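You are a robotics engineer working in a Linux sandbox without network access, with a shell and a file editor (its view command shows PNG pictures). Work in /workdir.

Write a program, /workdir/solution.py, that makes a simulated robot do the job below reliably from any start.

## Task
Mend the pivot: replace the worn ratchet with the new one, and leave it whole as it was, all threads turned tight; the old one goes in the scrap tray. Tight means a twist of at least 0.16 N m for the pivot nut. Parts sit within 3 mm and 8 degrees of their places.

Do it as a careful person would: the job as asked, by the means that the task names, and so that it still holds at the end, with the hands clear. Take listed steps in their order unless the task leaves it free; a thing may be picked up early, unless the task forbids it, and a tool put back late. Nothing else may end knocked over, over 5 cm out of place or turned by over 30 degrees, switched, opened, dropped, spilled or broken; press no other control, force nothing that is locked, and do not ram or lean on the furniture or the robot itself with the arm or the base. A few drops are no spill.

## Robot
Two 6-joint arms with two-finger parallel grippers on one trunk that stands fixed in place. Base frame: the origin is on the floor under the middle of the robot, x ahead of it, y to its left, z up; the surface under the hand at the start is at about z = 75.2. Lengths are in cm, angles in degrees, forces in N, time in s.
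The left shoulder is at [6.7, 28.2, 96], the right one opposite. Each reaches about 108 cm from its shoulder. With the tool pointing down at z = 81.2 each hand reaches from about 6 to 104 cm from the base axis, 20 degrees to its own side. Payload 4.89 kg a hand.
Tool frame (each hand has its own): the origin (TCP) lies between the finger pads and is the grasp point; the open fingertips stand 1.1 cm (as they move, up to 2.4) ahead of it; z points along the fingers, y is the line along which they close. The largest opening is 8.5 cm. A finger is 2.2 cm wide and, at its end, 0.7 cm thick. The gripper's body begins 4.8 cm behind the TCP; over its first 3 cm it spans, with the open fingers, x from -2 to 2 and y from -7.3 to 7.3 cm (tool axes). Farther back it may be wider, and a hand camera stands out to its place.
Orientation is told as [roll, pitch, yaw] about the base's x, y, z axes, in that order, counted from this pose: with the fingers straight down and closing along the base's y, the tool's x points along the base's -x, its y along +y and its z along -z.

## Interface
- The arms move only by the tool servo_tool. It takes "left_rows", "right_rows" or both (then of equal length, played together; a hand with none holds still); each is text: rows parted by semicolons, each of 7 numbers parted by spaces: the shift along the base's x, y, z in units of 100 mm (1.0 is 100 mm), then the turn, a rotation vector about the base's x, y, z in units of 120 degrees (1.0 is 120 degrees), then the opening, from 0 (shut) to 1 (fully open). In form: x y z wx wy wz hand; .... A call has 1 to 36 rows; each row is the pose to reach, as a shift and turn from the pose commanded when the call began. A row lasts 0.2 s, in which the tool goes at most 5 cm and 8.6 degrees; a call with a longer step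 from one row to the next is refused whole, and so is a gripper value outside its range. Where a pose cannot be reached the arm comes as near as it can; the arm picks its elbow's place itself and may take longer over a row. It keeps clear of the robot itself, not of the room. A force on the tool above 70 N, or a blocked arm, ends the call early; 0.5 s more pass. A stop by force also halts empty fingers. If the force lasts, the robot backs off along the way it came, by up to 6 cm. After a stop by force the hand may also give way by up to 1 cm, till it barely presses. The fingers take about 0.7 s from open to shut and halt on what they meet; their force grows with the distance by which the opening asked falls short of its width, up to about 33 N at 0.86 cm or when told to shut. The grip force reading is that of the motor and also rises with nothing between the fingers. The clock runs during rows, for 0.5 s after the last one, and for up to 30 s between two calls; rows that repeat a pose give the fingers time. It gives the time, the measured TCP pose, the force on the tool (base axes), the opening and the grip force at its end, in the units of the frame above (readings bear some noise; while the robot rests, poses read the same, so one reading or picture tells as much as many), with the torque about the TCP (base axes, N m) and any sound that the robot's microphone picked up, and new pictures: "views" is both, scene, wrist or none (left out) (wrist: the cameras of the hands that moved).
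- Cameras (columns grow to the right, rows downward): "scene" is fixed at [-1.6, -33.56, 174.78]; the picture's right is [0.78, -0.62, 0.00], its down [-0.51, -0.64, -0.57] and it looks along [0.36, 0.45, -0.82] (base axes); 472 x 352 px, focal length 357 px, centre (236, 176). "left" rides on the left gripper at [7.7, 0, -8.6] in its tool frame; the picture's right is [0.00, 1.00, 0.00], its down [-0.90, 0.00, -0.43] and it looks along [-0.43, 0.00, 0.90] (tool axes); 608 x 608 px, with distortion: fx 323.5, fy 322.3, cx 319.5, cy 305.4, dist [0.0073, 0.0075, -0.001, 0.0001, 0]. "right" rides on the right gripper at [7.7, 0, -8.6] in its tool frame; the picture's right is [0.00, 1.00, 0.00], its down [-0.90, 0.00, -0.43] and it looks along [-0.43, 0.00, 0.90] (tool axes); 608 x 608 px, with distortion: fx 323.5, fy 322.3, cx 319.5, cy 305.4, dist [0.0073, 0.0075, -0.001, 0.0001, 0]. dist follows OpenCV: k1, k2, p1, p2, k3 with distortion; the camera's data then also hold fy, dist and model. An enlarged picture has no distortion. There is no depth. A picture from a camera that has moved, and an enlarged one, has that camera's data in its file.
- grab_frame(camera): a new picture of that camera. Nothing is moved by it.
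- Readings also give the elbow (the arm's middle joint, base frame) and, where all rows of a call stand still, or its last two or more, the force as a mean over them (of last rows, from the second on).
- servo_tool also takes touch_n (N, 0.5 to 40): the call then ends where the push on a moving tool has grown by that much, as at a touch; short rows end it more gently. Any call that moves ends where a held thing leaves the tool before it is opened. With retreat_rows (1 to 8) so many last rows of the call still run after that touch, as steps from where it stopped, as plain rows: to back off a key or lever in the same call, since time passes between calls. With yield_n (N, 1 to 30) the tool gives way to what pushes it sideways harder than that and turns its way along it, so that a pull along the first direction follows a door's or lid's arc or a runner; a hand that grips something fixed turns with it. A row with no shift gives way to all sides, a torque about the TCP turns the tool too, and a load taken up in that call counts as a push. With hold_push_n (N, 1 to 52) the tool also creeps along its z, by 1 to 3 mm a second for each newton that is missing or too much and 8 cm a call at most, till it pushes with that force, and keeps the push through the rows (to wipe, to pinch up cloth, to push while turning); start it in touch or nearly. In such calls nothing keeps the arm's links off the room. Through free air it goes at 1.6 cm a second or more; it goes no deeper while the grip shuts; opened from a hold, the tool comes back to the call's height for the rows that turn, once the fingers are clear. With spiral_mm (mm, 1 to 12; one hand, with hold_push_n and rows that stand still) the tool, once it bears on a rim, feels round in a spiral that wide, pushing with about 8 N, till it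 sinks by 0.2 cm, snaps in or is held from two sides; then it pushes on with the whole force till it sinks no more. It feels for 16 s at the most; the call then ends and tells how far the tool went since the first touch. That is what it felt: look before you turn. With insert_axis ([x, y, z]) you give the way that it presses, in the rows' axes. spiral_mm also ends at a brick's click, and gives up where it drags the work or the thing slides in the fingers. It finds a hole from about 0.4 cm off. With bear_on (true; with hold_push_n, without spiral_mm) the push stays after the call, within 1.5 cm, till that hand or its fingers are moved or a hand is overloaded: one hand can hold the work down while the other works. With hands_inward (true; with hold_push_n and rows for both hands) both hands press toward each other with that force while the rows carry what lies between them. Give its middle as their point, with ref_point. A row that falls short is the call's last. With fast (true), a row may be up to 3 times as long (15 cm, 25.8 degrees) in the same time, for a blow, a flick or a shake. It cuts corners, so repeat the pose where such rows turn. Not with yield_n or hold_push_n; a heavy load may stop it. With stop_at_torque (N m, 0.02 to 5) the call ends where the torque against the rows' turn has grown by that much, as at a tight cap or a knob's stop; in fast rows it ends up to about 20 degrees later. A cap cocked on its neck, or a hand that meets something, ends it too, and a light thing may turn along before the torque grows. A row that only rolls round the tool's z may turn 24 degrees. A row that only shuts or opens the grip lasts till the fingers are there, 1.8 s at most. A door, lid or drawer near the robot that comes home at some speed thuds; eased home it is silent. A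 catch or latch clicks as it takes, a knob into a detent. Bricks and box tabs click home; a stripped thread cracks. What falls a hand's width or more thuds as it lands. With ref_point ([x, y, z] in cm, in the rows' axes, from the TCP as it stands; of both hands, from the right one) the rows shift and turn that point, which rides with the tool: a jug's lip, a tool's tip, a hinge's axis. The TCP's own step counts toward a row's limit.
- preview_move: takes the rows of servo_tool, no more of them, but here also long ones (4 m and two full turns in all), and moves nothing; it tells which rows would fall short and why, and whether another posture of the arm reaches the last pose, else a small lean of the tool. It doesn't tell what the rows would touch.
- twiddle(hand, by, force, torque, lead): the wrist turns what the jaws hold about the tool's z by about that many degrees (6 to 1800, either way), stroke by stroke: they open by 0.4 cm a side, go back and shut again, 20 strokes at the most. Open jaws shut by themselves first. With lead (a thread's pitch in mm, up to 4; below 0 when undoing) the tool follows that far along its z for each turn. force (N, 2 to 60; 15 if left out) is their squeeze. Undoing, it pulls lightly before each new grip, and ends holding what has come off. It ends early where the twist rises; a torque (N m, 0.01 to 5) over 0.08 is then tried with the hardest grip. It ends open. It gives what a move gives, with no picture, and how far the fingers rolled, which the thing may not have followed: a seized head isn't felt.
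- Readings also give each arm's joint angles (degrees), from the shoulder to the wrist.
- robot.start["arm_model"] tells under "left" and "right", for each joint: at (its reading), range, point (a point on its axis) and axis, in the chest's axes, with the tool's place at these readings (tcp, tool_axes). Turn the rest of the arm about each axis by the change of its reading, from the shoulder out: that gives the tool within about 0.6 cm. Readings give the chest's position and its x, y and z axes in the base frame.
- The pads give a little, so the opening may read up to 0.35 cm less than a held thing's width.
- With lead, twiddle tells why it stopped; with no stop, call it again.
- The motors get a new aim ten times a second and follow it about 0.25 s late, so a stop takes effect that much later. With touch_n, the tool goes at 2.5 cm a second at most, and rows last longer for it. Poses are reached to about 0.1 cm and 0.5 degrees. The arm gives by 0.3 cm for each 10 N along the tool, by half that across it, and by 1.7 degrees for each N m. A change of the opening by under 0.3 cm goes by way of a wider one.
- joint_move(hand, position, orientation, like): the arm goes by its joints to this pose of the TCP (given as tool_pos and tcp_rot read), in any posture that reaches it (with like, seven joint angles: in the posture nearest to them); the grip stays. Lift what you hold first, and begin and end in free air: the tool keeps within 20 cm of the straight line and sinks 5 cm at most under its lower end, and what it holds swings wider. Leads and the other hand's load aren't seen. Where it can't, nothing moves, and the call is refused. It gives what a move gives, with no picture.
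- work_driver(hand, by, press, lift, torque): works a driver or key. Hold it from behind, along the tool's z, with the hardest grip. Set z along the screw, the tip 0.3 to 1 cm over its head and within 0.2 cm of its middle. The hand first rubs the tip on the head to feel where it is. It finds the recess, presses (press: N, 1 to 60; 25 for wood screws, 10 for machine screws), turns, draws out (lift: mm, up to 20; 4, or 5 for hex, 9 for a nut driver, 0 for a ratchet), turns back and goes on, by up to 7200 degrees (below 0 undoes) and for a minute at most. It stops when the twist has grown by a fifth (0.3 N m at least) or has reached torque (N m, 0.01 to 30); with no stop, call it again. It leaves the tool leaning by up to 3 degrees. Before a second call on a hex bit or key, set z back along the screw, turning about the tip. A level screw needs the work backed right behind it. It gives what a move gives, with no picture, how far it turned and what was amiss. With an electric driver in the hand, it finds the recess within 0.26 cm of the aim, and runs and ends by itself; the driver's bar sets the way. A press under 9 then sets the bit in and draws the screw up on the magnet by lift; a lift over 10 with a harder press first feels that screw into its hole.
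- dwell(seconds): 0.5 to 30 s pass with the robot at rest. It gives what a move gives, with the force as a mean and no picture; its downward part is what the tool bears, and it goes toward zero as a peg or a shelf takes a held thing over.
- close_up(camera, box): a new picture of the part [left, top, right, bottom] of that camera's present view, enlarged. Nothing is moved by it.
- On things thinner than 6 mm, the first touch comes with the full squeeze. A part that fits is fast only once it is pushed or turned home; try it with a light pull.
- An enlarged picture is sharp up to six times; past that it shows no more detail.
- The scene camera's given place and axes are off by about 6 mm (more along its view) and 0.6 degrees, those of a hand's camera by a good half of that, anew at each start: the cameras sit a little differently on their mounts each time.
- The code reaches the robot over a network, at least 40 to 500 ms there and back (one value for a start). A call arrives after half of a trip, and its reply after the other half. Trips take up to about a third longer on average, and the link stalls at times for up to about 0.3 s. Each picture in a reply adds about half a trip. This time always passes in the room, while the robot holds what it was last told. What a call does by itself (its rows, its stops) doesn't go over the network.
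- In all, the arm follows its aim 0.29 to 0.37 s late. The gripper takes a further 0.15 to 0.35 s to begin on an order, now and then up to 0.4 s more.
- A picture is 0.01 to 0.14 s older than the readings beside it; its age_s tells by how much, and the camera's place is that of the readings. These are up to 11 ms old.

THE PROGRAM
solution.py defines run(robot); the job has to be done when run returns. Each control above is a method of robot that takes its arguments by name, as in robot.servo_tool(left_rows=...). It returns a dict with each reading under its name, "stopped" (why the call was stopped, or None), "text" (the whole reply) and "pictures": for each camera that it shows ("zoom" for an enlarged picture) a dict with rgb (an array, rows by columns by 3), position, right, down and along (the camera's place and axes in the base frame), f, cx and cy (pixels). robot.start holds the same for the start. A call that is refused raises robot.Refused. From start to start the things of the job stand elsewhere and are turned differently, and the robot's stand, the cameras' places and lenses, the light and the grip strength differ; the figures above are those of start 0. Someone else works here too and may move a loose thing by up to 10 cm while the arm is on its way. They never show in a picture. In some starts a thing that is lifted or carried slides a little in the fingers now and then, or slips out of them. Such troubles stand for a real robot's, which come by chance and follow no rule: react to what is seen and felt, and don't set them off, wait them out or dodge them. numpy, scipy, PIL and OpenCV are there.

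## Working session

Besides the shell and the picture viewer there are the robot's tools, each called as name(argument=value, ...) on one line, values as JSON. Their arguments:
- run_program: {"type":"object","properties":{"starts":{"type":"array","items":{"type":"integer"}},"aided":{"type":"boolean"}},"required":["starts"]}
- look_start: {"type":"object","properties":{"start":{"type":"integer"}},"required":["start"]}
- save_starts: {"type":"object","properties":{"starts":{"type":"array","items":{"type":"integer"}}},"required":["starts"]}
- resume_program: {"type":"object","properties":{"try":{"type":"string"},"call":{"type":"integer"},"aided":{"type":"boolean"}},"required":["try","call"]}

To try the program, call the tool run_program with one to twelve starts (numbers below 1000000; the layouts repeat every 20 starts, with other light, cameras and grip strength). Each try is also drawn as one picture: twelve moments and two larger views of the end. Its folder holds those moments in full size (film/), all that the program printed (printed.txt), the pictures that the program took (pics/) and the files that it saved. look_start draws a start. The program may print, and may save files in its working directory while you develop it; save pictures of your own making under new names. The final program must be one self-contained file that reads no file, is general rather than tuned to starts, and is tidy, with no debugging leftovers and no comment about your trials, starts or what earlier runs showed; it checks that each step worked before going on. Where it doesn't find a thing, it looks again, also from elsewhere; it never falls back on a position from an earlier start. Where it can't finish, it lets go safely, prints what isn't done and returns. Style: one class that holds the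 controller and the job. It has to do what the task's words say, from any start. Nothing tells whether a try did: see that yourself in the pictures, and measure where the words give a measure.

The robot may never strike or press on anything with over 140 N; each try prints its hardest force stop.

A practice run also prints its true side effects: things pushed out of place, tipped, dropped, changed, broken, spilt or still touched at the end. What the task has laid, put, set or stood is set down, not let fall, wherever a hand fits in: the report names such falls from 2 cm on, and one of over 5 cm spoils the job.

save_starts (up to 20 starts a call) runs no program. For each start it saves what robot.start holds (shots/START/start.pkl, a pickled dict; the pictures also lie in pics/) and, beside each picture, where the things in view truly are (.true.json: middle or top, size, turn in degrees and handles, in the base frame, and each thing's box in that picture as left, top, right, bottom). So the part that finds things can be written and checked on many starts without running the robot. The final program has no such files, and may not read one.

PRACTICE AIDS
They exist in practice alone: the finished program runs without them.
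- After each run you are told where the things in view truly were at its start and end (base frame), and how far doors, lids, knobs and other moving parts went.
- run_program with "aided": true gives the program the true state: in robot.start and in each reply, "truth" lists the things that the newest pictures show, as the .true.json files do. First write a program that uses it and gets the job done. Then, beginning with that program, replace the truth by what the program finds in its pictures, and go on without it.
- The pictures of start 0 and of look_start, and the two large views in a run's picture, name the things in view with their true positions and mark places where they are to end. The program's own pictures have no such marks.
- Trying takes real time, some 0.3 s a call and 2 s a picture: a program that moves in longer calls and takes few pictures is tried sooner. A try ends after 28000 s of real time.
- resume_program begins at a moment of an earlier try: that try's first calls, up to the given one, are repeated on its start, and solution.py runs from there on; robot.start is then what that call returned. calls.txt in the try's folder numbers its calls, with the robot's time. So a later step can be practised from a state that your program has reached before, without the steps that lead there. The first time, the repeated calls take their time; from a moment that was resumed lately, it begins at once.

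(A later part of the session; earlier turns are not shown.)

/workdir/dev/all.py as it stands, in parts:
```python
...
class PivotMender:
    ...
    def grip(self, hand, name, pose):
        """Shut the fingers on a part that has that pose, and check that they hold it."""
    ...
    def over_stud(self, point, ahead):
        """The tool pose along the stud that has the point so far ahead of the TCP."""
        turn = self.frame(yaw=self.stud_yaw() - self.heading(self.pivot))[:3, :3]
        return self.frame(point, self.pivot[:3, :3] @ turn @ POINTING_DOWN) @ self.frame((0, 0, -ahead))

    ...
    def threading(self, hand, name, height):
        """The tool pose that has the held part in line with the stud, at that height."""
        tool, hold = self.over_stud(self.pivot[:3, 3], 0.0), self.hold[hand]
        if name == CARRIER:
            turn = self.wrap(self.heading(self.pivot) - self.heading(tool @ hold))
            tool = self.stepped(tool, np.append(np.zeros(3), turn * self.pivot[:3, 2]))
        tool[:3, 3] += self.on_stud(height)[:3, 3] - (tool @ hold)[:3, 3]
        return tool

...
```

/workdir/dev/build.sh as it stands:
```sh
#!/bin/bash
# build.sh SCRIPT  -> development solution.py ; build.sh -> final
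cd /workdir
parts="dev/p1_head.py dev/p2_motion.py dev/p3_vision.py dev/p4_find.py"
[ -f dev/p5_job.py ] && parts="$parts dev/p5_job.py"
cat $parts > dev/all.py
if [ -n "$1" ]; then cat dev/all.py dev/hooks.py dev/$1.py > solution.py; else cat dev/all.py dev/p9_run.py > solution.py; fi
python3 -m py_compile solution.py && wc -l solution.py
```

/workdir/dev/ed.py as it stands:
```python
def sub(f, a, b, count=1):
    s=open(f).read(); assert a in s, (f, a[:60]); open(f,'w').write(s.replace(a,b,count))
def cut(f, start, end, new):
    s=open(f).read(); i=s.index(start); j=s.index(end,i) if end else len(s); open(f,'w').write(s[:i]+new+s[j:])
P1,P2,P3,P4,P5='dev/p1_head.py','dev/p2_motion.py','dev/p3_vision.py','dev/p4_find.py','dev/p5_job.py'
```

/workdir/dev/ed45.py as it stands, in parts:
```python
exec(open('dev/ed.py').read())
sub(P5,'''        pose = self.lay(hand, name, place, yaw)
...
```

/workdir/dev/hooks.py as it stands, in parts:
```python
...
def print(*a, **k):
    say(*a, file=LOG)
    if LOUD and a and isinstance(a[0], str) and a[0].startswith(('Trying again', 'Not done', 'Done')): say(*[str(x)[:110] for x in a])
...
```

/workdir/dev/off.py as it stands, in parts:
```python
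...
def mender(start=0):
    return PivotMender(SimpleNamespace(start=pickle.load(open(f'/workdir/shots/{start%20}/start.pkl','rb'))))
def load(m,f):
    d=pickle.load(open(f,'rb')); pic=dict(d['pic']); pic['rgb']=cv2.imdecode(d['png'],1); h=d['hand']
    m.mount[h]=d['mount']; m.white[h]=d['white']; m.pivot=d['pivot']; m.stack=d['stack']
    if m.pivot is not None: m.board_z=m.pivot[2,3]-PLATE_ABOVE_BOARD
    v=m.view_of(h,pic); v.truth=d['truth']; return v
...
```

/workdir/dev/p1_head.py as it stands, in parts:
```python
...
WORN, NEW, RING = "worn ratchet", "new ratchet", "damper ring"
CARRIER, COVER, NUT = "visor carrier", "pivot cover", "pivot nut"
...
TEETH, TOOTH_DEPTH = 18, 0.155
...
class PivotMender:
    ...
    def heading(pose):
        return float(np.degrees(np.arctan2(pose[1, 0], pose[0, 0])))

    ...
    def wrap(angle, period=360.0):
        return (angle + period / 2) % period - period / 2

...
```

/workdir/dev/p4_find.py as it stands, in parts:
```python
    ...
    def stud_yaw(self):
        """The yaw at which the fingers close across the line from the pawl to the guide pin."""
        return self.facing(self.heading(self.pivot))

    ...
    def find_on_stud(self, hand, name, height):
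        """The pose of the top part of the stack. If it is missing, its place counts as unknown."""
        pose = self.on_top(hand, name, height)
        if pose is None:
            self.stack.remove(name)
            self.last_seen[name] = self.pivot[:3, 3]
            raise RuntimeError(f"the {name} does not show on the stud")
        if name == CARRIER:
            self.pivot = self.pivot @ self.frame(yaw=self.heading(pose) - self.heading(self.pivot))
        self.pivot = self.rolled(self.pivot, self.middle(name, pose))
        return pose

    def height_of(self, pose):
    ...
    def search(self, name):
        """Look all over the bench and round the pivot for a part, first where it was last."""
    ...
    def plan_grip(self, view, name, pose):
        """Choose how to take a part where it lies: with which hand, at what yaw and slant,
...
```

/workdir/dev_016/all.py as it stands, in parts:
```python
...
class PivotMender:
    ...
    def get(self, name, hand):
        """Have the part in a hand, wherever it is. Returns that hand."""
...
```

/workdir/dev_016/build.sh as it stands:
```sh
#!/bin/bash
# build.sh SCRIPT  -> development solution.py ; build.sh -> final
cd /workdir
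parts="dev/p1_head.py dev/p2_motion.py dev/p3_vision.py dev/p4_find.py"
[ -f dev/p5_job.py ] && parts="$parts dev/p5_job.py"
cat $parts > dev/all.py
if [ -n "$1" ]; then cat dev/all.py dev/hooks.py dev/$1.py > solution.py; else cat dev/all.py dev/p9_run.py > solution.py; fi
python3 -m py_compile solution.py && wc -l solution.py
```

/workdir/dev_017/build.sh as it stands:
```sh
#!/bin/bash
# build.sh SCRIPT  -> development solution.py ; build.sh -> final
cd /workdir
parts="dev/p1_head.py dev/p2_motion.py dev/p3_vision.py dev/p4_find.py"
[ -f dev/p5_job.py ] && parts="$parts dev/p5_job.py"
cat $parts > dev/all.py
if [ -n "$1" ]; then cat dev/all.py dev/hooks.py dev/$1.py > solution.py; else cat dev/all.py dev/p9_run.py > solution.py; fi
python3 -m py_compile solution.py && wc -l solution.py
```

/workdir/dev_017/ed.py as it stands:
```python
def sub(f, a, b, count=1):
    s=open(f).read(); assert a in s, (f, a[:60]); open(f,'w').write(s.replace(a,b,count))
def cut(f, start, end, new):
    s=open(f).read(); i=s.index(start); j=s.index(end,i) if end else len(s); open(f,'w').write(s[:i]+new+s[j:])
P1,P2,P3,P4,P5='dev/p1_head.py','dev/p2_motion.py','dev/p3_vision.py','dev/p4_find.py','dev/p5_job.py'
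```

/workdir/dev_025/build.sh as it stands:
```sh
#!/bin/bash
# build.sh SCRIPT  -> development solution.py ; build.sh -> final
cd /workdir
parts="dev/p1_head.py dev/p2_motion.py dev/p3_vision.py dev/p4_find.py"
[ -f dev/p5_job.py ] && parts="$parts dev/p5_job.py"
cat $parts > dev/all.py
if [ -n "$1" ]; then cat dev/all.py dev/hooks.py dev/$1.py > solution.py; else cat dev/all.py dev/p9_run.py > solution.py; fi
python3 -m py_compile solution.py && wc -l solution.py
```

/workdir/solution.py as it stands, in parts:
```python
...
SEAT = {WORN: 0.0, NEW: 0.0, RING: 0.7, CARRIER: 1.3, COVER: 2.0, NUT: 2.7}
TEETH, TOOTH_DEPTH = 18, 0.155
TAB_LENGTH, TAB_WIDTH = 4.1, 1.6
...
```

```bash
cd /workdir && python3 - <<'E'
import json,glob
for s in sorted(glob.glob('shots/*'),key=lambda p:int(p.split('/')[1])):
    seen={}
    for f in glob.glob(s+'/pics/*.true.json')+glob.glob(s+'/*.true.json'):
        d=json.load(open(f))
        things=d if isinstance(d,list) else d.get('things',d)
        for t in (things if isinstance(things,list) else [dict(name=k,**v) for k,v in things.items()]):
            seen[t['name']]=t
    print(s,{k.split()[0][:3]+k.split()[-1][:4]:v.get('yaw') for k,v in seen.items() if any(w in k for w in('ratchet','ring','carrier','cover','nut','helmet'))}, seen['new ratchet']['centre'],seen['worn ratchet']['centre'])
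E
cat dev/p2_motion.py | grep -n "def grip" -A32; cat dev/hooks.py | head -120; cat dev/s2.py; cat dev/off.py
```

```text
shots/0 {'newratc': -90.0, 'viscarr': -90.0, 'pivcove': -90.0, 'pivnut': -90.0, 'worratc': -90.0, 'grehelm': -90.0} [26.0, -14.0, 76.9] [42.9, 4.4, 103.4]
shots/1 {'newratc': -90.0, 'viscarr': -90.0, 'pivcove': -90.0, 'pivnut': -90.0, 'worratc': -90.0, 'grehelm': -90.0} [31.0, -19.0, 76.9] [47.9, -0.6, 103.4]
shots/2 {'newratc': -90.0, 'viscarr': -90.0, 'pivcove': -90.0, 'pivnut': -90.0, 'worratc': -90.0, 'grehelm': -90.0} [31.0, -29.0, 76.9] [47.9, -10.6, 103.4]
shots/3 {'newratc': -90.0, 'viscarr': -90.0, 'pivcove': -90.0, 'pivnut': -90.0, 'worratc': -90.0, 'grehelm': -90.0} [26.0, -19.0, 76.9] [42.9, -0.6, 103.4]
shots/4 {'newratc': -90.0, 'viscarr': -90.0, 'pivcove': -90.0, 'pivnut': -90.0, 'worratc': -90.0, 'grehelm': -90.0} [31.0, -14.0, 76.9] [47.9, 4.4, 103.4]
shots/5 {'newratc': -90.0, 'viscarr': -90.0, 'pivcove': -90.0, 'pivnut': -90.0, 'worratc': -90.0, 'grehelm': -90.0} [31.0, -19.0, 76.9] [47.9, -0.6, 103.4]
shots/6 {'newratc': -90.0, 'viscarr': -90.0, 'pivcove': -90.0, 'pivnut': -90.0, 'worratc': -90.0, 'grehelm': -90.0} [31.0, -29.0, 76.9] [47.9, -10.6, 103.4]
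shots/7 {'newratc': -90.0, 'viscarr': -90.0, 'pivcove': -90.0, 'pivnut': -90.0, 'worratc': -90.0, 'grehelm': -90.0} [26.0, -19.0, 76.9] [42.9, -0.6, 103.4]
shots/8 {'newratc': -90.0, 'viscarr': -90.0, 'pivcove': -90.0, 'pivnut': -90.0, 'worratc': -90.0, 'grehelm': -90.0} [31.0, -14.0, 76.9] [47.9, 4.4, 103.4]
shots/9 {'newratc': -90.0, 'viscarr': -90.0, 'pivcove': -90.0, 'pivnut': -90.0, 'worratc': -90.0, 'grehelm': -90.0} [31.0, -19.0, 76.9] [47.9, -0.6, 103.4]
shots/10 {'newratc': -90.0, 'viscarr': -90.0, 'pivcove': -90.0, 'pivnut': -90.0, 'worratc': -90.0, 'grehelm': -90.0} [31.0, -14.0, 76.9] [47.9, 4.4, 103.4]
shots/11 {'newratc': -90.0, 'viscarr': -90.0, 'pivcove': -90.0, 'pivnut': -90.0, 'worratc': -90.0, 'grehelm': -90.0} [31.0, -19.0, 76.9] [47.9, -0.6, 103.4]
shots/12 {'newratc': -90.0, 'viscarr': -90.0, 'pivcove': -90.0, 'pivnut': -90.0, 'worratc': -90.0, 'grehelm': -90.0} [31.0, -19.0, 76.9] [47.9, -0.6, 103.4]
shots/13 {'newratc': -90.0, 'viscarr': -90.0, 'pivcove': -90.0, 'pivnut': -90.0, 'worratc': -90.0, 'grehelm': -90.0} [31.0, -19.0, 76.9] [47.9, -0.6, 103.4]
shots/14 {'newratc': -90.0, 'viscarr': -90.0, 'pivcove': -90.0, 'pivnut': -90.0, 'worratc': -90.0, 'grehelm': -90.0} [31.0, -19.0, 76.9] [47.9, -0.6, 103.4]
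shots/15 {'newratc': -90.0, 'viscarr': -90.0, 'pivcove': -90.0, 'pivnut': -90.0, 'worratc': -90.0, 'grehelm': -90.0} [31.0, -19.0, 76.9] [47.9, -0.6, 103.4]
shots/16 {'newratc': -90.0, 'viscarr': -90.0, 'pivcove': -90.0, 'pivnut': -90.0, 'worratc': -90.0, 'grehelm': -90.0} [31.0, -19.0, 76.9] [47.9, -0.6, 103.4]
shots/17 {'newratc': -90.0, 'viscarr': -90.0, 'pivcove': -90.0, 'pivnut': -90.0, 'worratc': -90.0, 'grehelm': -90.0} [31.0, -19.0, 76.9] [47.9, -0.6, 103.4]
shots/18 {'newratc': -90.0, 'viscarr': -90.0, 'pivcove': -90.0, 'pivnut': -90.0, 'worratc': -90.0, 'grehelm': -90.0} [31.0, -19.0, 76.9] [47.9, -0.6, 103.4]
shots/19 {'newratc': -90.0, 'viscarr': -90.0, 'pivcove': -90.0, 'pivnut': -90.0, 'worratc': -90.0, 'grehelm': -90.0} [31.0, -19.0, 76.9] [47.9, -0.6, 103.4]
169:    def grip(self, hand, name, pose):
170-        """Shut the fingers on a part that has that pose, and check that they hold it."""
171-        self.set_fingers(hand, 0.0)
172-        if not self.spans(hand, name, edgewise=self.lean(pose) > STEEP):
173-            self.set_fingers(hand, max(WIDTH[name], self.reading[f"{hand}_opening"]) + 1.0)
174-            raise RuntimeError(f"the fingers did not close on the {name}")
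175-        self.held[hand] = name
176-        self.last_seen[name] = pose[:3, 3]
177-        self.hold[hand] = np.linalg.inv(self.tool(hand)) @ pose
178-        self.hold[hand][1, 3] = 0.0
179-
180-    def release(self, hand):
181-        self.set_fingers(hand, self.reading[f"{hand}_opening"] + 1.1)
182-        self.held[hand] = None
183-
184-    def spans(self, hand, name, edgewise=False):
185-        """Whether the fingers stand as far apart as the part is wide or long, or else thick."""
186-        least = THICK[name] if edgewise else 0.9 * WIDTH[name]
187-        return least - 0.25 < self.reading[f"{hand}_opening"] < WIDTH[name] / 2 + EXTENT[name] + 0.35
188-
189-    def holds(self, hand):
190-        """Whether the part that the hand took is still between its fingers."""
191-        return self.held[hand] is not None and self.spans(hand, self.held[hand], edgewise=True)
192-
193-    def askew(self, hand):
194-        """Whether the held part sits in the fingers so that it cannot go on the stud."""
195-        name, hold = self.held[hand], self.hold[hand]
196-        return (self.lean(hold) > ASKEW or not self.spans(hand, name)
197-                or name == CARRIER and abs(hold[1, 0]) > 0.5 or name == NUT and abs(hold[0, 3]) > 0.45)


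# ======================= development hooks (not part of the final program) =======================
import pickle, time, traceback
np.set_printoptions(precision=3, suppress=True, linewidth=200)
WATCH = False; LOUD = False
class Budget(BaseException): pass
say = print
LOG = open('log.txt', 'w', buffering=1)
def print(*a, **k):
    say(*a, file=LOG)
    if LOUD and a and isinstance(a[0], str) and a[0].startswith(('Trying again', 'Not done', 'Done')): say(*[str(x)[:110] for x in a])
class Spy:
    def __init__(s, robot, budget):
        s.r = robot; s.start = dict(robot.start); s.Refused = robot.Refused; s.n = 0; s.budget = budget; s.truth = {}; s.clock = 0; s.m = None; s.t0 = time.time()
        if 'left' not in s.start.get('pictures', {}) or 'scene' not in s.start['pictures']:
            s0 = pickle.load(open('/workdir/shots/0/start.pkl', 'rb')); s.start['pictures'] = s0['pictures']; s.start.setdefault('arm_model', s0['arm_model'])
            if 'left_tool_pos' not in s.start: s.start.update({k: v for k, v in robot.dwell(seconds=0.5).items() if k != 'pictures'})
    def __getattr__(s, name):
        def f(**k):
            s.n += 1
            if s.n > s.budget: raise Budget()
            o = getattr(s.r, name)(**k)
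            s.clock = o.get('clock', s.clock)
            t = o.get('truth')
            if t:
                if isinstance(t, dict): t = t.get('things', t)
                s.truth = {x['name']: x for x in t}
            if name not in ('grab_frame', 'close_up'):
                h = k.get('hand') or ('left' if 'left_rows' in k else 'right')
                extra = {a: b for a, b in k.items() if not a.endswith('_rows') and a != 'hand'}
                print(f"#{s.n} t={s.clock:.0f} {name[:5]} {h[0]}", o[h+'_tool_pos'], o[h+'_tcp_rot'], 'F', o[h+'_ft_force'], 'T', o[h+'_wrist_torque'], 'o', o[h+'_opening'], 'g', o[h+'_grip_force'], extra or '', ('STOP ' + (o['stopped'][:30] + ' touch' if ASKED_STOPS[0] in o['stopped'] else o['stopped'])) if o['stopped'] else '',
                      {a: b for a, b in o.items() if not a.startswith(('left', 'right', 'chest', 'stop')) and a not in ('clock', 'text', 'pictures', 'truth')} or '')
            else: s.last_picture = list(o['pictures'].values())[0]
            return o
        return f
def fmt(p): return f"{p[:3,3]} hd {PivotMender.heading(p):.1f} tilt {np.degrees(p[:2,2]).round(1)}"
class Dev(PivotMender):
    def look(s, hand, point=None, span=None):
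        v = super().look(hand, point, span); v.n = s.robot.n
        pic = dict(s.robot.last_picture); ok, jpg = cv2.imencode('.png', pic.pop('rgb'))
        pickle.dump(dict(pic=pic, png=jpg, hand=hand, mount=s.mount[hand], pivot=s.pivot, stack=list(s.stack), white=s.white[hand], truth=s.robot.truth), open(f'v{v.n:03d}.pkl', 'wb'))
        return v
    def match(s, view, name, pose, reach, spins=(0.0,), cell=0.04):
        r = super().match(view, name, pose, reach, spins, cell); s.last_match = r[0]
        return r
    def refine(s, views, name, pose, spread, reach=0.12):
        r = super().refine(views, name, pose, spread, reach); v = views[-1]
        t = s.robot.truth.get(name)
        inhand = s.held[v.hand] == name
        print(f"   see v{[w.n for w in views]} {name}: match {getattr(s,'last_match',0):.2f} support {r[0]:.2f}", fmt(r[1]), ('in tool ' + fmt(np.linalg.inv(v.tool @ s.frame((0,0,0), POINTING_DOWN)) @ r[1])) if inhand else '', ('truth', t['centre'], t['yaw'], t['tilt']) if t else '')
        im = np.clip(v.image[..., ::-1], 0, 255).astype(np.uint8).copy()
        p = s.edges(name, s.apply(np.linalg.inv(r[1]), v.camera[:3, 3]))[0]
        for u in s.project(v, s.apply(r[1], p)): cv2.circle(im, (int(u[0]*8), int(u[1]*8)), 8, (255, 0, 255), -1, cv2.LINE_AA, 3)
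        cv2.putText(im, f"{name} {r[0]:.2f}", (5, 55), 0, .8, (0, 255, 255), 2)
        cv2.imwrite(f"o{v.n:03d}.jpg", im)
        return r
    def guesses(s, view, name, point, reach, before):
        t=time.process_time(); r = super().guesses(view, name, point, reach, before); tr = s.robot.truth.get(name)
        print(f'   guesses v{view.n} ref {before and before.n} {name} at', (point - s.pivot[:3, 3]).round(1), len(r), f'cpu {time.process_time()-t:.1f}', ('truth', (tr['centre'] - s.pivot[:3, 3]).round(1), tr['tilt']) if tr else ''); return r
    def recognise(s, hand, name, point, reach, before):
        r = super().recognise(hand, name, point, reach, before); tr = s.robot.truth.get(name)
        if r is not None: print('   RECOGNISED', name, s.middle(name, r).round(1), 'lean', round(s.lean(r)), ('truth', tr['centre'], tr['tilt']) if tr else '')
        return r
    def changes(s, before, now):
        r = super().changes(before, now); print(f'   changes v{before.n} v{now.n}', [(p - s.pivot[:3, 3])[:2].round().tolist() for p in r[:8]]); return r
    def search(s, name):
        try: r = super().search(name); s.misses = 0; return r
        except RuntimeError as e:
            s.misses = getattr(s, 'misses', 0) + 1
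            if s.misses >= 3: raise ValueError(str(e))
            raise
    def save(s):
        pickle.dump({k: v for k, v in vars(s).items() if k not in ('robot', 'reading', 'bench', 'overviews') and not callable(v)}, open(f'state{s.robot.n:03d}.pkl', 'wb'))
        print(f'== state{s.robot.n:03d} real {time.time()-s.robot.t0:.0f}s stack', s.stack, 'held', s.held, 'pivot', fmt(s.pivot) if s.pivot is not None else None)
    def calibrate(s, hand):
        super().calibrate(hand)
        d = np.linalg.inv(s.frame(CAMERA_PLACE, CAMERA_AXES)) @ s.mount[hand]
        print('mount', hand, d[:3, 3], Rotation.from_matrix(d[:3, :3]).as_rotvec(degrees=True), 'offset', s.offset[hand], 'top', s.apply(s.pivot, (0, 0, 3.8))); s.save()
    def turn_nut(s, *a, **k):
        r = super().turn_nut(*a, **k)
        if WATCH: tell(s)
        return r
    def twist(s, hand):
        r = super().twist(hand); print('   twist', round(r, 3), 'height', round(s.nut_height, 3)); return r
    def feel(s, hand, point, yaw, doubt):
        r = super().feel(hand, point, yaw, doubt); print('   felt', round(r - point[2], 3)); return r
    def fit(s, hand, name):
        super().fit(hand, name); print('   fitted', name, 'seat', SEAT[name], s.apply(np.linalg.inv(s.pivot), (s.tool(hand) @ s.hold[hand])[:3, 3]))
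    def plan_grip(s, view, name, pose):
        r = super().plan_grip(view, name, pose); print('   plan', name, pose[:3, 3] - s.pivot[:3, 3], r.hand, round(r.yaw), round(r.slant), r.shift); return r
    def plan_parking(s, hand, name):
        r = super().plan_parking(hand, name); print('   parking', name, r[0] - s.pivot[:3, 3], r[1]); return r
    def restore(s, f):
        d = pickle.load(open('/workdir/runs/' + f, 'rb')); d.pop('last_match', None); d.pop('near_stud', None); d.pop('aim', None); vars(s).update(d); s.aim = {h: s.tool(h) for h in SIDE}
def tell(m, hand='right', names=('green helmet', 'pivot nut')):
    m.robot.grab_frame(camera='scene')
    print('   TRUTH', [(n, m.robot.truth[n]['centre'], m.robot.truth[n]['yaw'], m.robot.truth[n]['tilt']) for n in names if n in m.robot.truth])
def whole(m, first=0, last=99):
    for i, (text, step, *args) in enumerate(m.steps()):
        if first <= i <= last:
            print(f'===== step {i}: {text}')
            m.persist(step, *args); m.save()
    for h in SIDE: m.rest(h)
def run(robot):
    spy = Spy(robot, BUDGET); m = Dev(spy)
    try: script(m)
    except Budget: say('BUDGET EXHAUSTED')
    except Exception as e: traceback.print_exc(file=LOG); say('EXC', repr(e))
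    say('real', time.time() - spy.t0, 'clock', spy.clock, 'calls', spy.n)
BUDGET = 1200
WATCH = False
def script(m):
    whole(m)
    tell(m, names=('green helmet', 'pivot nut', 'pivot cover', 'visor carrier', 'damper ring', 'new ratchet', 'worn ratchet'))
import sys, pickle, time, glob, os
exec(open('/workdir/dev/all.py').read())
np.set_printoptions(precision=3,suppress=True,linewidth=170)
def mender(start=0):
    return PivotMender(SimpleNamespace(start=pickle.load(open(f'/workdir/shots/{start%20}/start.pkl','rb'))))
def load(m,f):
    d=pickle.load(open(f,'rb')); pic=dict(d['pic']); pic['rgb']=cv2.imdecode(d['png'],1); h=d['hand']
    m.mount[h]=d['mount']; m.white[h]=d['white']; m.pivot=d['pivot']; m.stack=d['stack']
    if m.pivot is not None: m.board_z=m.pivot[2,3]-PLATE_ABOVE_BOARD
    v=m.view_of(h,pic); v.truth=d['truth']; return v
def u8(im): return np.clip(im[...,::-1],0,255).astype(np.uint8).copy()
def grid(ims,cols,size=None):
    if size: ims=[cv2.resize(i,(size,size),interpolation=cv2.INTER_AREA) for i in ims]
    ims=ims+[np.zeros_like(ims[0])]*(-len(ims)%cols)
    cv2.imwrite('/workdir/v/a.png',np.vstack([np.hstack(ims[r:r+cols]) for r in range(0,len(ims),cols)]))
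def fmt(p): return f"{p[:3,3]} hd {PivotMender.heading(p):.1f} tilt {np.degrees(p[:2,2]).round(1)}"
```

```bash
cd /workdir && for s in 32 33 34 35 36 40 42; do grep -h "see .*new ratchet" runs/033_start$s/log.txt | awk -F'support' '{print $2}' | sed -e 's/tilt \[[^]]*\]//g' | tail -5 | cut -c1-130; echo; done | head -50
python3 - <<'E'
exec(open('dev/ed.py').read())
sub(P4,'''        if name == CARRIER:
            return cost + 0.002 * crosswise + 0.6 * (crosswise > 25)
''','''        if name == CARRIER:
            return cost + 0.002 * crosswise + 0.6 * (crosswise > 25)
        if name == NEW:
            cost += 1.8 * (abs(grip.yaw - self.stud_yaw()) > 1)
''')
sub(P5,'''        """The tool pose that has the held part in line with the stud, at that height."""
        tool, hold = self.over_stud(self.pivot[:3, 3], 0.0), self.hold[hand]
        if name == CARRIER:
            turn = self.wrap(self.heading(self.pivot) - self.heading(tool @ hold))
''','''        """The tool pose that has the held part in line with the stud, at that height: the carrier with
        its tab over the guide pin, the ratchet with a gap between two teeth toward the pawl."""
        tool, hold = self.over_stud(self.pivot[:3, 3], 0.0), self.hold[hand]
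        if name in (CARRIER, NEW):
            turn = self.wrap(self.heading(self.pivot) - self.heading(tool @ hold))
            if name == NEW:
                turn = self.wrap(turn + 180 / TEETH, 360 / TEETH)
''')
E
dev/build.sh s2
cat > dev/t36.py <<'E'
exec(open('/workdir/dev/off.py').read())
import re
for d in sorted(glob.glob('runs/033_start*')+glob.glob('runs/026_start*')):
    s=int(d.split('start')[1])
    try:
        m=mender(s); fs=sorted(glob.glob(f'{d}/state*.pkl')); vars(m).update(pickle.load(open(fs[3],'rb'))); P=m.pivot[:3,3]
        n=int(re.search(r'guesses v(\d+) ref None new',open(f'{d}/log.txt').read())[1])
    except Exception as e: continue
    v=load(m,f'{d}/v{n-1:03d}.pkl'); pose=m.lying.pop(NEW).pose
    g=m.plan_grip(v,NEW,pose)
    print(s,P.round(),round(m.heading(m.pivot),1),g.hand,round(g.yaw,1),g.slant,g.shift,'phase',round(m.wrap(m.heading(pose)-90+10,20),1))
E
python3 dev/t36.py
```

```text
 0.92 [ 31.03  -18.991  76.661] hd -82.1   
 0.96 [ 30.976 -19.063  76.672] hd -62.0   
 0.95 [ 30.988 -19.062  76.64 ] hd -62.0   
 0.94 [ 47.955  -0.625 108.043] hd 29.2  in tool [-0.11  -0.008 -2.183] hd -61.5  
 0.87 [ 47.868  -0.581 103.131] hd 89.2   

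 0.92 [ 30.991 -19.046  76.656] hd 98.0   
 0.97 [ 30.924 -19.068  76.647] hd -82.0   
 0.92 [ 30.938 -19.056  76.604] hd -82.0   
 0.94 [ 47.937  -1.126 107.936] hd 8.3  in tool [-0.034 -0.008 -2.246] hd -81.4  
 0.87 [ 47.886  -1.037 103.083] hd 88.3   

 0.90 [ 30.957 -19.068  76.675] hd -142.1   
 0.98 [ 30.95  -19.009  76.672] hd -2.1   
 0.96 [ 30.966 -19.011  76.63 ] hd -2.1   
 0.96 [ 47.938  -0.53  107.995] hd 87.7  in tool [-0.117 -0.025 -2.227] hd -2.0  
 0.86 [ 47.763  -0.578 103.154] hd 88.2   

 0.95 [ 30.973 -19.027  76.635] hd 98.0   
 0.98 [ 30.964 -19.095  76.613] hd -2.0   
 0.96 [ 30.988 -19.092  76.549] hd -2.0   
 0.96 [ 48.015  -0.622 107.984] hd 89.9  in tool [-0.045  0.005 -2.245] hd -2.1  
 0.88 [ 47.834  -0.647 103.073] hd 90.4   

 0.89 [ 31.069 -19.122  76.85 ] hd -42.0   
 0.95 [ 31.026 -19.029  76.739] hd 97.9   
 0.91 [ 31.037 -19.04   76.7  ] hd 98.0   
 0.94 [ 48.222  -0.905 107.919] hd -172.8  in tool [-0.073 -0.031 -2.319] hd 98.5  
 0.86 [ 47.936  -0.853 103.214] hd 87.4   

 0.92 [ 26.    -14.059  76.694] hd -142.0   
 0.96 [ 25.955 -14.017  76.641] hd -2.1   
 0.95 [ 25.951 -14.019  76.652] hd -2.0   
 0.91 [ 43.242   4.198 107.832] hd 86.2  in tool [-0.09  -0.002 -2.28 ] hd -2.6  
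 0.83 [ 42.921   4.208 103.112] hd 86.8   

 0.94 [ 30.994 -28.871  76.49 ] hd -142.2   
 0.98 [ 30.926 -29.004  76.675] hd 157.9   
 0.93 [ 30.93  -28.993  76.664] hd 157.9   
 0.95 [ 47.808 -10.739 107.964] hd -112.4  in tool [-0.036  0.017 -2.117] hd 157.9  
 0.85 [ 47.762 -10.7   103.184] hd 87.6   

1777 solution.py
32 [ 48.  -1. 103.] 89.4 right 89.4 0.0 0.0 phase -2.1
33 [ 48.  -1. 103.] 89.5 right 89.5 0.0 0.0 phase -2.0
34 [ 48.  -1. 103.] 89.5 right 89.5 0.0 0.0 phase -2.0
35 [ 48.  -1. 103.] 90.4 right 90.4 0.0 0.0 phase -2.0
36 [ 48.  -1. 103.] 89.4 right 89.4 0.0 0.0 phase -2.0
37 [ 48.  -1. 103.] 90.7 right 90.7 0.0 0.0 phase -2.1
38 [ 48.  -0. 103.] 90.3 right 90.3 0.0 0.0 phase -2.0
39 [ 48.  -1. 103.] 91.2 right 91.2 0.0 0.0 phase -2.0
40 [ 43.   4. 103.] 90.4 right 90.4 0.0 0.0 phase -2.0
41 [ 48.  -1. 103.] 89.4 right 89.4 0.0 0.0 phase -2.0
42 [ 48. -11. 103.] 89.9 right 89.9 0.0 0.0 phase -2.2
43 [ 43.  -0. 103.] 90.6 right 90.6 0.0 0.0 phase -2.1
```

```bash
cd /workdir && python3 - <<'E'
exec(open('dev/ed.py').read())
sub(P5,'''turn = self.wrap(turn + 180 / TEETH, 360 / TEETH)''','''turn = self.wrap(turn + TOOTH_PHASE, 360 / TEETH)''')
sub(P1,'''TEETH, TOOTH_DEPTH = 18, 0.155''','''TEETH, TOOTH_DEPTH, TOOTH_PHASE = 18, 0.155, 8.0''')
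E
dev/build.sh && diff solution.py dev/final_043.py; awk 'length>120' solution.py
```

```text
1666 solution.py
29c29
< TEETH, TOOTH_DEPTH, TOOTH_PHASE = 18, 0.155, 8.0
---
> TEETH, TOOTH_DEPTH = 18, 0.155
1136,1137d1135
<         if name == NEW:
<             cost += 1.8 * (abs(grip.yaw - self.stud_yaw()) > 1)
1516,1517c1514
<         """The tool pose that has the held part in line with the stud, at that height: the carrier with
<         its tab over the guide pin, the ratchet with a gap between two teeth toward the pawl."""
---
>         """The tool pose that has the held part in line with the stud, at that height."""
1519c1516
<         if name in (CARRIER, NEW):
---
>         if name == CARRIER:
1521,1522d1517
<             if name == NEW:
<                 turn = self.wrap(turn + TOOTH_PHASE, 360 / TEETH)
```

run_program(starts=[68,69,70,71,72,73,74,75,76,77,78,79])

```text
start 68: the program ran to its end; ended at 783 s after 392 calls; force stops 0; side effects: none; picture: runs/044_start68/film.png
truly, at the start (base frame, cm): new ratchet middle [31.0, -14.0, 76.9], turned -90.0 degrees; visor carrier middle [47.9, 5.6, 104.7], turned -90.0 degrees; pivot cover middle [47.9, 4.4, 105.4], turned -90.0 degrees; pawl middle [47.9, 1.4, 103.6], turned -90.0 degrees; pivot nut middle [47.9, 4.5, 106.3], turned -90.0 degrees; worn ratchet middle [47.9, 4.4, 103.4], turned -90.0 degrees; scrap tray top [32.1, 19.8, 76.2], turned -90.0 degrees; green helmet middle [48.2, 4.2, 91.9], turned -90.0 degrees
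truly, at the end (base frame, cm): new ratchet middle [47.9, 4.2, 103.4], turned -90.0 degrees; visor carrier middle [47.9, 5.5, 104.7], turned -91.0 degrees; pivot cover middle [48.0, 4.3, 105.4], turned -81.0 degrees; pawl middle [47.9, 1.3, 103.5], turned -90.0 degrees; pivot nut middle [48.0, 4.3, 106.3], turned 86.0 degrees; worn ratchet middle [31.9, 20.0, 76.5], turned 135.0 degrees; scrap tray top [32.1, 19.8, 76.2], turned -90.0 degrees; green cloth middle [35.8, 38.4, 76.9]; divider middle [46.5, -39.7, 78.8], turned 0.0 degrees; green helmet middle [48.2, 4.2, 91.9], turned -90.0 degrees
Trying again: the fingers did not close on the damper ring.
The nut holds a twist of 0.34 N m.
Done: the new ratchet is in, the nut is tight, and the worn ratchet is in the tray.

start 69: the program ran to its end; ended at 775 s after 340 calls; force stops 0; side effects: none; picture: runs/044_start69/film.png
truly, at the start (base frame, cm): new ratchet middle [31.0, -19.0, 76.9], turned -90.0 degrees; visor carrier middle [47.9, 0.6, 104.7], turned -90.0 degrees; pivot cover middle [47.9, -0.6, 105.4], turned -90.0 degrees; pawl middle [47.9, -3.6, 103.6], turned -90.0 degrees; pivot nut middle [47.9, -0.5, 106.3], turned -90.0 degrees; worn ratchet middle [47.9, -0.6, 103.4], turned -90.0 degrees; scrap tray top [32.1, 14.8, 76.2], turned -90.0 degrees; green helmet middle [48.2, -0.8, 91.9], turned -90.0 degrees
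truly, at the end (base frame, cm): new ratchet middle [48.0, -0.6, 103.4], turned -70.0 degrees; damper ring middle [47.9, -0.6, 104.1], turned -113.0 degrees; visor carrier middle [47.9, 0.6, 104.7], turned -90.0 degrees; pivot cover middle [48.0, -0.6, 105.4], turned -90.0 degrees; pawl middle [47.9, -3.6, 103.6], turned -90.0 degrees; pivot nut middle [48.0, -0.6, 106.3], turned 84.0 degrees; worn ratchet middle [32.0, 14.9, 76.5], turned 120.0 degrees; scrap tray top [32.1, 14.8, 76.2], turned -90.0 degrees; green cloth middle [35.8, 33.4, 76.9]; green helmet middle [48.2, -0.8, 91.9], turned -90.0 degrees; divider middle [46.5, -44.7, 78.8], turned 0.0 degrees
Trying again: stopped in row 8 (right hand): the held thing left the tool; the commanded pose is now the measured one.
The nut holds a twist of 0.39 N m.
Done: the new ratchet is in, the nut is tight, and the worn ratchet is in the tray.

start 70: the program ran to its end; ended at 726 s after 335 calls; force stops 0; side effects: none; picture: runs/044_start70/film.png
truly, at the start (base frame, cm): new ratchet middle [31.0, -14.0, 76.9], turned -90.0 degrees; visor carrier middle [47.9, 5.6, 104.7], turned -90.0 degrees; pivot cover middle [47.9, 4.4, 105.4], turned -90.0 degrees; pawl middle [47.9, 1.4, 103.6], turned -90.0 degrees; pivot nut middle [47.9, 4.5, 106.3], turned -90.0 degrees; worn ratchet middle [47.9, 4.4, 103.4], turned -90.0 degrees; scrap tray top [32.1, 19.8, 76.2], turned -90.0 degrees; green helmet middle [48.2, 4.2, 91.9], turned -90.0 degrees
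truly, at the end (base frame, cm): new ratchet middle [47.9, 4.2, 103.4], turned -90.0 degrees; visor carrier middle [48.0, 5.5, 104.7], turned -90.0 degrees; pivot cover middle [48.1, 4.3, 105.4], turned -91.0 degrees; pawl middle [48.0, 1.3, 103.5], turned -90.0 degrees; pivot nut middle [48.0, 4.3, 106.3], turned 92.0 degrees; worn ratchet middle [31.9, 20.0, 76.5], turned 134.0 degrees; scrap tray top [32.1, 19.8, 76.2], turned -90.0 degrees; green cloth middle [35.8, 38.4, 76.9]; divider middle [46.5, -39.7, 78.8], turned 0.0 degrees; green helmet middle [48.2, 4.2, 91.8], turned -90.0 degrees
The nut holds a twist of 0.26 N m.
Done: the new ratchet is in, the nut is tight, and the worn ratchet is in the tray.

start 71: the program ran to its end; ended at 687 s after 333 calls; force stops 0; side effects: none; picture: runs/044_start71/film.png
truly, at the start (base frame, cm): new ratchet middle [31.0, -19.0, 76.9], turned -90.0 degrees; visor carrier middle [47.9, 0.6, 104.7], turned -90.0 degrees; pivot cover middle [47.9, -0.6, 105.4], turned -90.0 degrees; pawl middle [47.9, -3.6, 103.6], turned -90.0 degrees; pivot nut middle [47.9, -0.5, 106.3], turned -90.0 degrees; worn ratchet middle [47.9, -0.6, 103.4], turned -90.0 degrees; scrap tray top [32.1, 14.8, 76.2], turned -90.0 degrees; green helmet middle [48.2, -0.8, 91.9], turned -90.0 degrees
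truly, at the end (base frame, cm): new ratchet middle [47.9, -0.6, 103.4], turned -69.0 degrees; damper ring middle [47.9, -0.6, 104.1], turned -89.0 degrees; visor carrier middle [48.0, 0.6, 104.7], turned -90.0 degrees; pivot cover middle [48.0, -0.6, 105.4], turned -77.0 degrees; pawl middle [47.9, -3.7, 103.6], turned -90.0 degrees; pivot nut middle [48.0, -0.6, 106.3], turned 93.0 degrees; worn ratchet middle [31.9, 14.9, 76.5], turned 135.0 degrees; scrap tray top [32.1, 14.8, 76.2], turned -90.0 degrees; green cloth middle [35.8, 33.4, 76.9]; green helmet middle [48.2, -0.8, 91.9], turned -90.0 degrees; divider middle [46.5, -44.7, 78.8], turned 0.0 degrees
The nut holds a twist of 0.27 N m.
Done: the new ratchet is in, the nut is tight, and the worn ratchet is in the tray.

start 72: the program ran to its end; ended at 803 s after 336 calls; force stops 0; side effects: none; picture: runs/044_start72/film.png
truly, at the start (base frame, cm): new ratchet middle [31.0, -19.0, 76.9], turned -90.0 degrees; visor carrier middle [47.9, 0.7, 104.7], turned -90.0 degrees; pivot cover middle [47.9, -0.6, 105.4], turned -90.0 degrees; pawl middle [47.9, -3.6, 103.6], turned -90.0 degrees; pivot nut middle [47.9, -0.5, 106.3], turned -90.0 degrees; worn ratchet middle [47.9, -0.6, 103.4], turned -90.0 degrees; scrap tray top [32.1, 14.8, 76.2], turned -90.0 degrees; green helmet middle [48.2, -0.8, 91.9], turned -90.0 degrees
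truly, at the end (base frame, cm): new ratchet middle [47.9, -0.5, 103.4], turned -89.0 degrees; damper ring middle [48.0, -0.5, 104.0], turned -88.0 degrees; visor carrier middle [48.0, 0.7, 104.7], turned -90.0 degrees; pivot cover middle [48.0, -0.5, 105.4], turned -89.0 degrees; pawl middle [48.0, -3.6, 103.6], turned -89.0 degrees; pivot nut middle [48.0, -0.5, 106.3], turned 87.0 degrees; worn ratchet middle [31.9, 14.9, 76.5], turned 148.0 degrees; scrap tray top [32.1, 14.8, 76.2], turned -90.0 degrees; green cloth middle [35.8, 33.4, 76.9]; green helmet middle [48.2, -0.8, 91.8], turned -89.0 degrees; divider middle [46.5, -44.7, 78.8], turned 0.0 degrees
The nut holds a twist of 0.32 N m.
Done: the new ratchet is in, the nut is tight, and the worn ratchet is in the tray.

start 73: the program ran to its end; ended at 769 s after 352 calls; force stops 0; side effects: none; picture: runs/044_start73/film.png
truly, at the start (base frame, cm): new ratchet middle [31.0, -19.0, 76.9], turned -90.0 degrees; visor carrier middle [47.9, 0.6, 104.7], turned -90.0 degrees; pivot cover middle [47.9, -0.6, 105.4], turned -90.0 degrees; pawl middle [47.9, -3.6, 103.6], turned -90.0 degrees; pivot nut middle [47.9, -0.5, 106.3], turned -90.0 degrees; worn ratchet middle [47.9, -0.6, 103.4], turned -90.0 degrees; scrap tray top [32.1, 14.8, 76.2], turned -90.0 degrees; green helmet middle [48.2, -0.8, 91.9], turned -90.0 degrees
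truly, at the end (base frame, cm): new ratchet middle [48.0, -0.8, 103.4], turned -90.0 degrees; visor carrier middle [48.0, 0.4, 104.7], turned -90.0 degrees; pivot cover middle [48.0, -0.9, 105.4], turned -90.0 degrees; pawl middle [47.9, -3.8, 103.5], turned -90.0 degrees; pivot nut middle [48.0, -0.8, 106.3], turned 91.0 degrees; worn ratchet middle [32.0, 14.9, 76.5], turned 136.0 degrees; scrap tray top [32.1, 14.8, 76.2], turned -90.0 degrees; green cloth middle [35.8, 33.4, 76.9]; green helmet middle [48.2, -0.8, 91.9], turned -90.0 degrees; divider middle [46.5, -44.7, 78.8], turned 0.0 degrees
Trying again: the damper ring is not where it was.
The nut holds a twist of 0.28 N m.
Done: the new ratchet is in, the nut is tight, and the worn ratchet is in the tray.

start 74: the program ran to its end; ended at 718 s after 337 calls; force stops 0; side effects: none; picture: runs/044_start74/film.png
truly, at the start (base frame, cm): new ratchet middle [31.0, -19.0, 76.9], turned -90.0 degrees; visor carrier middle [47.9, 0.7, 104.7], turned -90.0 degrees; pivot cover middle [47.9, -0.6, 105.4], turned -90.0 degrees; pawl middle [47.9, -3.6, 103.6], turned -90.0 degrees; pivot nut middle [47.9, -0.5, 106.3], turned -90.0 degrees; worn ratchet middle [47.9, -0.6, 103.4], turned -90.0 degrees; scrap tray top [32.1, 14.8, 76.2], turned -90.0 degrees; green helmet middle [48.2, -0.8, 91.9], turned -90.0 degrees
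truly, at the end (base frame, cm): new ratchet middle [47.9, -0.6, 103.4], turned -90.0 degrees; visor carrier middle [48.0, 0.6, 104.7], turned -91.0 degrees; pivot cover middle [48.0, -0.7, 105.4], turned -90.0 degrees; pawl middle [47.9, -3.7, 103.6], turned -90.0 degrees; pivot nut middle [47.9, -0.7, 106.3], turned 86.0 degrees; worn ratchet middle [32.0, 14.9, 76.5], turned 135.0 degrees; scrap tray top [32.1, 14.8, 76.2], turned -90.0 degrees; green cloth middle [35.8, 33.4, 76.9]; green helmet middle [48.2, -0.8, 91.9], turned -90.0 degrees; divider middle [46.5, -44.7, 78.8], turned 0.0 degrees
The nut holds a twist of 0.32 N m.
Done: the new ratchet is in, the nut is tight, and the worn ratchet is in the tray.

start 75: the program ran to its end; ended at 798 s after 351 calls; force stops 0; side effects: none; picture: runs/044_start75/film.png
truly, at the start (base frame, cm): new ratchet middle [31.0, -19.0, 76.9], turned -90.0 degrees; visor carrier middle [47.9, 0.6, 104.7], turned -90.0 degrees; pivot cover middle [47.9, -0.6, 105.4], turned -90.0 degrees; pawl middle [47.9, -3.6, 103.6], turned -90.0 degrees; pivot nut middle [47.9, -0.5, 106.3], turned -90.0 degrees; worn ratchet middle [47.9, -0.6, 103.4], turned -90.0 degrees; scrap tray top [32.1, 14.8, 76.2], turned -90.0 degrees; green helmet middle [48.2, -0.8, 91.9], turned -90.0 degrees
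truly, at the end (base frame, cm): new ratchet middle [47.9, -0.7, 103.4], turned -89.0 degrees; damper ring middle [48.0, -0.7, 104.1], turned -90.0 degrees; visor carrier middle [48.0, 0.5, 104.7], turned -90.0 degrees; pivot cover middle [48.0, -0.7, 105.4], turned -88.0 degrees; pawl middle [47.9, -3.7, 103.6], turned -90.0 degrees; pivot nut middle [48.0, -0.7, 106.3], turned 88.0 degrees; worn ratchet middle [31.9, 14.9, 76.5], turned 136.0 degrees; scrap tray top [32.1, 14.8, 76.2], turned -90.0 degrees; green cloth middle [35.8, 33.4, 76.9]; green helmet middle [48.2, -0.8, 91.9], turned -90.0 degrees; divider middle [46.5, -44.7, 78.8], turned 0.0 degrees
The nut holds a twist of 0.31 N m.
Done: the new ratchet is in, the nut is tight, and the worn ratchet is in the tray.

start 76: the program ran to its end; ended at 751 s after 338 calls; force stops 0; side effects: none; picture: runs/044_start76/film.png
truly, at the start (base frame, cm): new ratchet middle [31.0, -19.0, 76.9], turned -90.0 degrees; visor carrier middle [47.9, 0.7, 104.7], turned -90.0 degrees; pivot cover middle [47.9, -0.6, 105.4], turned -90.0 degrees; pawl middle [47.9, -3.6, 103.6], turned -90.0 degrees; pivot nut middle [47.9, -0.5, 106.3], turned -90.0 degrees; worn ratchet middle [47.9, -0.6, 103.4], turned -90.0 degrees; scrap tray top [32.1, 14.8, 76.2], turned -90.0 degrees; green helmet middle [48.2, -0.8, 91.9], turned -90.0 degrees
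truly, at the end (base frame, cm): new ratchet middle [47.9, -0.8, 103.4], turned -90.0 degrees; damper ring middle [47.9, -0.8, 104.1], turned -90.0 degrees; visor carrier middle [48.0, 0.5, 104.7], turned -90.0 degrees; pivot cover middle [47.9, -0.7, 105.4], turned -89.0 degrees; pawl middle [47.9, -3.7, 103.5], turned -90.0 degrees; pivot nut middle [48.0, -0.7, 106.3], turned 86.0 degrees; worn ratchet middle [32.0, 14.9, 76.5], turned 135.0 degrees; scrap tray top [32.1, 14.8, 76.2], turned -90.0 degrees; green cloth middle [35.8, 33.4, 76.9]; green helmet middle [48.2, -0.8, 91.9], turned -90.0 degrees; divider middle [46.5, -44.7, 78.8], turned 0.0 degrees
The nut holds a twist of 0.33 N m.
Done: the new ratchet is in, the nut is tight, and the worn ratchet is in the tray.

start 77: the program ran to its end; ended at 800 s after 397 calls; force stops 0; side effects: none; picture: runs/044_start77/film.png
truly, at the start (base frame, cm): new ratchet middle [31.0, -19.0, 76.9], turned -90.0 degrees; visor carrier middle [47.9, 0.6, 104.7], turned -90.0 degrees; pivot cover middle [47.9, -0.6, 105.4], turned -90.0 degrees; pawl middle [47.9, -3.6, 103.6], turned -90.0 degrees; pivot nut middle [47.9, -0.5, 106.3], turned -90.0 degrees; worn ratchet middle [47.9, -0.6, 103.4], turned -90.0 degrees; scrap tray top [32.1, 14.8, 76.2], turned -90.0 degrees; green helmet middle [48.2, -0.8, 91.9], turned -90.0 degrees
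truly, at the end (base frame, cm): new ratchet middle [48.0, -0.6, 103.4], turned -90.0 degrees; visor carrier middle [48.0, 0.7, 104.7], turned -90.0 degrees; pivot cover middle [48.0, -0.6, 105.4], turned -90.0 degrees; pawl middle [48.0, -3.6, 103.6], turned -89.0 degrees; pivot nut middle [48.0, -0.6, 106.3], turned 93.0 degrees; worn ratchet middle [32.0, 14.9, 76.5], turned 136.0 degrees; scrap tray top [32.1, 14.8, 76.2], turned -90.0 degrees; green cloth middle [35.8, 33.4, 76.9]; green helmet middle [48.2, -0.8, 91.8], turned -89.0 degrees; divider middle [46.5, -44.7, 78.8], turned 0.0 degrees
Trying again: the fingers did not close on the damper ring.
Trying again: the visor carrier does not show level between the fingers.
The nut holds a twist of 0.29 N m.
Done: the new ratchet is in, the nut is tight, and the worn ratchet is in the tray.

start 78: the program ran to its end; ended at 674 s after 335 calls; force stops 0; side effects: none; picture: runs/044_start78/film.png
truly, at the start (base frame, cm): new ratchet middle [31.0, -19.0, 76.9], turned -90.0 degrees; visor carrier middle [47.9, 0.6, 104.7], turned -90.0 degrees; pivot cover middle [47.9, -0.6, 105.4], turned -90.0 degrees; pawl middle [47.9, -3.6, 103.6], turned -90.0 degrees; pivot nut middle [47.9, -0.5, 106.3], turned -90.0 degrees; worn ratchet middle [47.9, -0.6, 103.4], turned -90.0 degrees; scrap tray top [32.1, 14.8, 76.2], turned -90.0 degrees; green helmet middle [48.2, -0.8, 91.9], turned -90.0 degrees
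truly, at the end (base frame, cm): new ratchet middle [48.0, -0.6, 103.4], turned -90.0 degrees; visor carrier middle [48.0, 0.7, 104.7], turned -90.0 degrees; pivot cover middle [48.0, -0.6, 105.4], turned -90.0 degrees; pawl middle [47.9, -3.6, 103.6], turned -90.0 degrees; pivot nut middle [48.0, -0.6, 106.3], turned 87.0 degrees; worn ratchet middle [31.9, 14.8, 76.5], turned 135.0 degrees; scrap tray top [32.1, 14.8, 76.2], turned -90.0 degrees; green cloth middle [35.8, 33.4, 76.9]; green helmet middle [48.2, -0.8, 91.9], turned -90.0 degrees; divider middle [46.5, -44.7, 78.8], turned 0.0 degrees
The nut holds a twist of 0.33 N m.
Done: the new ratchet is in, the nut is tight, and the worn ratchet is in the tray.

start 79: the program ran to its end; ended at 759 s after 335 calls; force stops 0; side effects: none; picture: runs/044_start79/film.png
truly, at the start (base frame, cm): new ratchet middle [31.0, -19.0, 76.9], turned -90.0 degrees; visor carrier middle [47.9, 0.6, 104.7], turned -90.0 degrees; pivot cover middle [47.9, -0.6, 105.4], turned -90.0 degrees; pawl middle [47.9, -3.6, 103.6], turned -90.0 degrees; pivot nut middle [47.9, -0.5, 106.3], turned -90.0 degrees; worn ratchet middle [47.9, -0.6, 103.4], turned -90.0 degrees; scrap tray top [32.1, 14.8, 76.2], turned -90.0 degrees; green helmet middle [48.2, -0.8, 91.9], turned -90.0 degrees
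truly, at the end (base frame, cm): new ratchet middle [48.0, -0.7, 103.4], turned -89.0 degrees; damper ring middle [48.0, -0.7, 104.0], turned -90.0 degrees; visor carrier middle [48.0, 0.6, 104.7], turned -90.0 degrees; pivot cover middle [48.0, -0.7, 105.4], turned -89.0 degrees; pawl middle [48.0, -3.7, 103.5], turned -89.0 degrees; pivot nut middle [48.0, -0.7, 106.3], turned 87.0 degrees; worn ratchet middle [32.0, 15.0, 76.5], turned 147.0 degrees; scrap tray top [32.1, 14.8, 76.2], turned -90.0 degrees; green cloth middle [35.8, 33.4, 76.9]; green helmet middle [48.2, -0.8, 91.8], turned -89.0 degrees; divider middle [46.5, -44.7, 78.8], turned 0.0 degrees
The nut holds a twist of 0.30 N m.
Done: the new ratchet is in, the nut is tight, and the worn ratchet is in the tray.
```

```bash
cd /workdir && cp solution.py dev/final_044.py; head -5 runs/044_start68/calls.txt | cut -c1-250; for s in 68 69 73 77; do echo == $s; ls runs/044_start$s/pics | grep png | wc -l; grep -n -i "left the tool" runs/044_start$s/calls.txt | cut -c1-200; done; ls runs/044_start68/pics | grep png | tr '\n' ' '; echo; grep -n -E "close_up|grab_frame" runs/044_start68/calls.txt | cut -c1-90 | sed -n 30,100p
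```

```text
1 1.9 s servo_tool
2 4.0 s servo_tool
3 4.2 s grab_frame
4 4.4 s close_up
5 7.6 s servo_tool
== 68
80
== 69
76
== 73
81
== 77
88
000_left.png 000_right.png 000_scene.png 003_right.png 004_zoom.png 008_zoom.png 011_zoom.png 013_zoom.png 015_zoom.png 018_zoom.png 020_zoom.png 023_zoom.png 031_zoom.png 034_zoom.png 036_zoom.png 038_zoom.png 041_zoom.png 043_zoom.png 045_zoom.png 054_left.png 057_left.png 059_left.png 061_left.png 065_right.png 068_right.png 070_right.png 072_right.png 075_right.png 078_right.png 080_right.png 082_right.png 083_zoom.png 086_zoom.png 090_right.png 092_zoom.png 143_zoom.png 147_right.png 149_zoom.png 162_zoom.png 165_right.png 168_zoom.png 180_zoom.png 184_right.png 186_zoom.png 198_zoom.png 203_left.png 205_zoom.png 255_zoom.png 258_left.png 262_zoom.png 265_zoom.png 267_zoom.png 275_zoom.png 281_zoom.png 283_zoom.png 287_zoom.png 289_zoom.png 296_right.png 297_zoom.png 299_zoom.png 303_zoom.png 306_zoom.png 308_zoom.png 316_zoom.png 322_zoom.png 324_zoom.png 327_zoom.png 329_zoom.png 337_zoom.png 344_zoom.png 346_zoom.png 350_zoom.png 352_zoom.png 359_zoom.png 366_zoom.png 368_zoom.png 371_zoom.png 373_zoom.png 380_zoom.png 394_zoom.png 
69:69 107.8 s close_up
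72:72 114.0 s grab_frame
74:74 118.8 s close_up
114:114 225.6 s close_up
117:117 232.1 s grab_frame
119:119 236.9 s close_up
130:130 262.3 s close_up
133:133 268.9 s grab_frame
135:135 273.7 s close_up
146:146 300.8 s close_up
149:149 307.7 s grab_frame
151:151 312.4 s close_up
162:162 338.6 s close_up
166:166 347.0 s grab_frame
168:168 350.6 s close_up
215:215 416.2 s close_up
218:218 421.3 s grab_frame
221:221 427.0 s close_up
224:224 432.6 s close_up
226:226 436.4 s close_up
233:233 451.3 s close_up
239:239 465.3 s close_up
241:241 467.4 s close_up
244:244 474.9 s close_up
246:246 478.7 s close_up
253:253 491.1 s grab_frame
254:254 491.5 s close_up
256:256 493.7 s close_up
259:259 500.9 s close_up
262:262 509.0 s close_up
264:264 512.8 s close_up
271:271 527.3 s close_up
277:277 540.3 s close_up
279:279 542.4 s close_up
282:282 549.9 s close_up
284:284 553.8 s close_up
291:291 569.2 s close_up
298:298 582.5 s close_up
300:300 584.3 s close_up
303:303 591.6 s close_up
305:305 595.4 s close_up
312:312 609.7 s close_up
318:318 620.4 s close_up
320:320 622.2 s close_up
323:323 629.3 s close_up
325:325 633.2 s close_up
332:332 646.9 s close_up
345:345 674.0 s close_up
```

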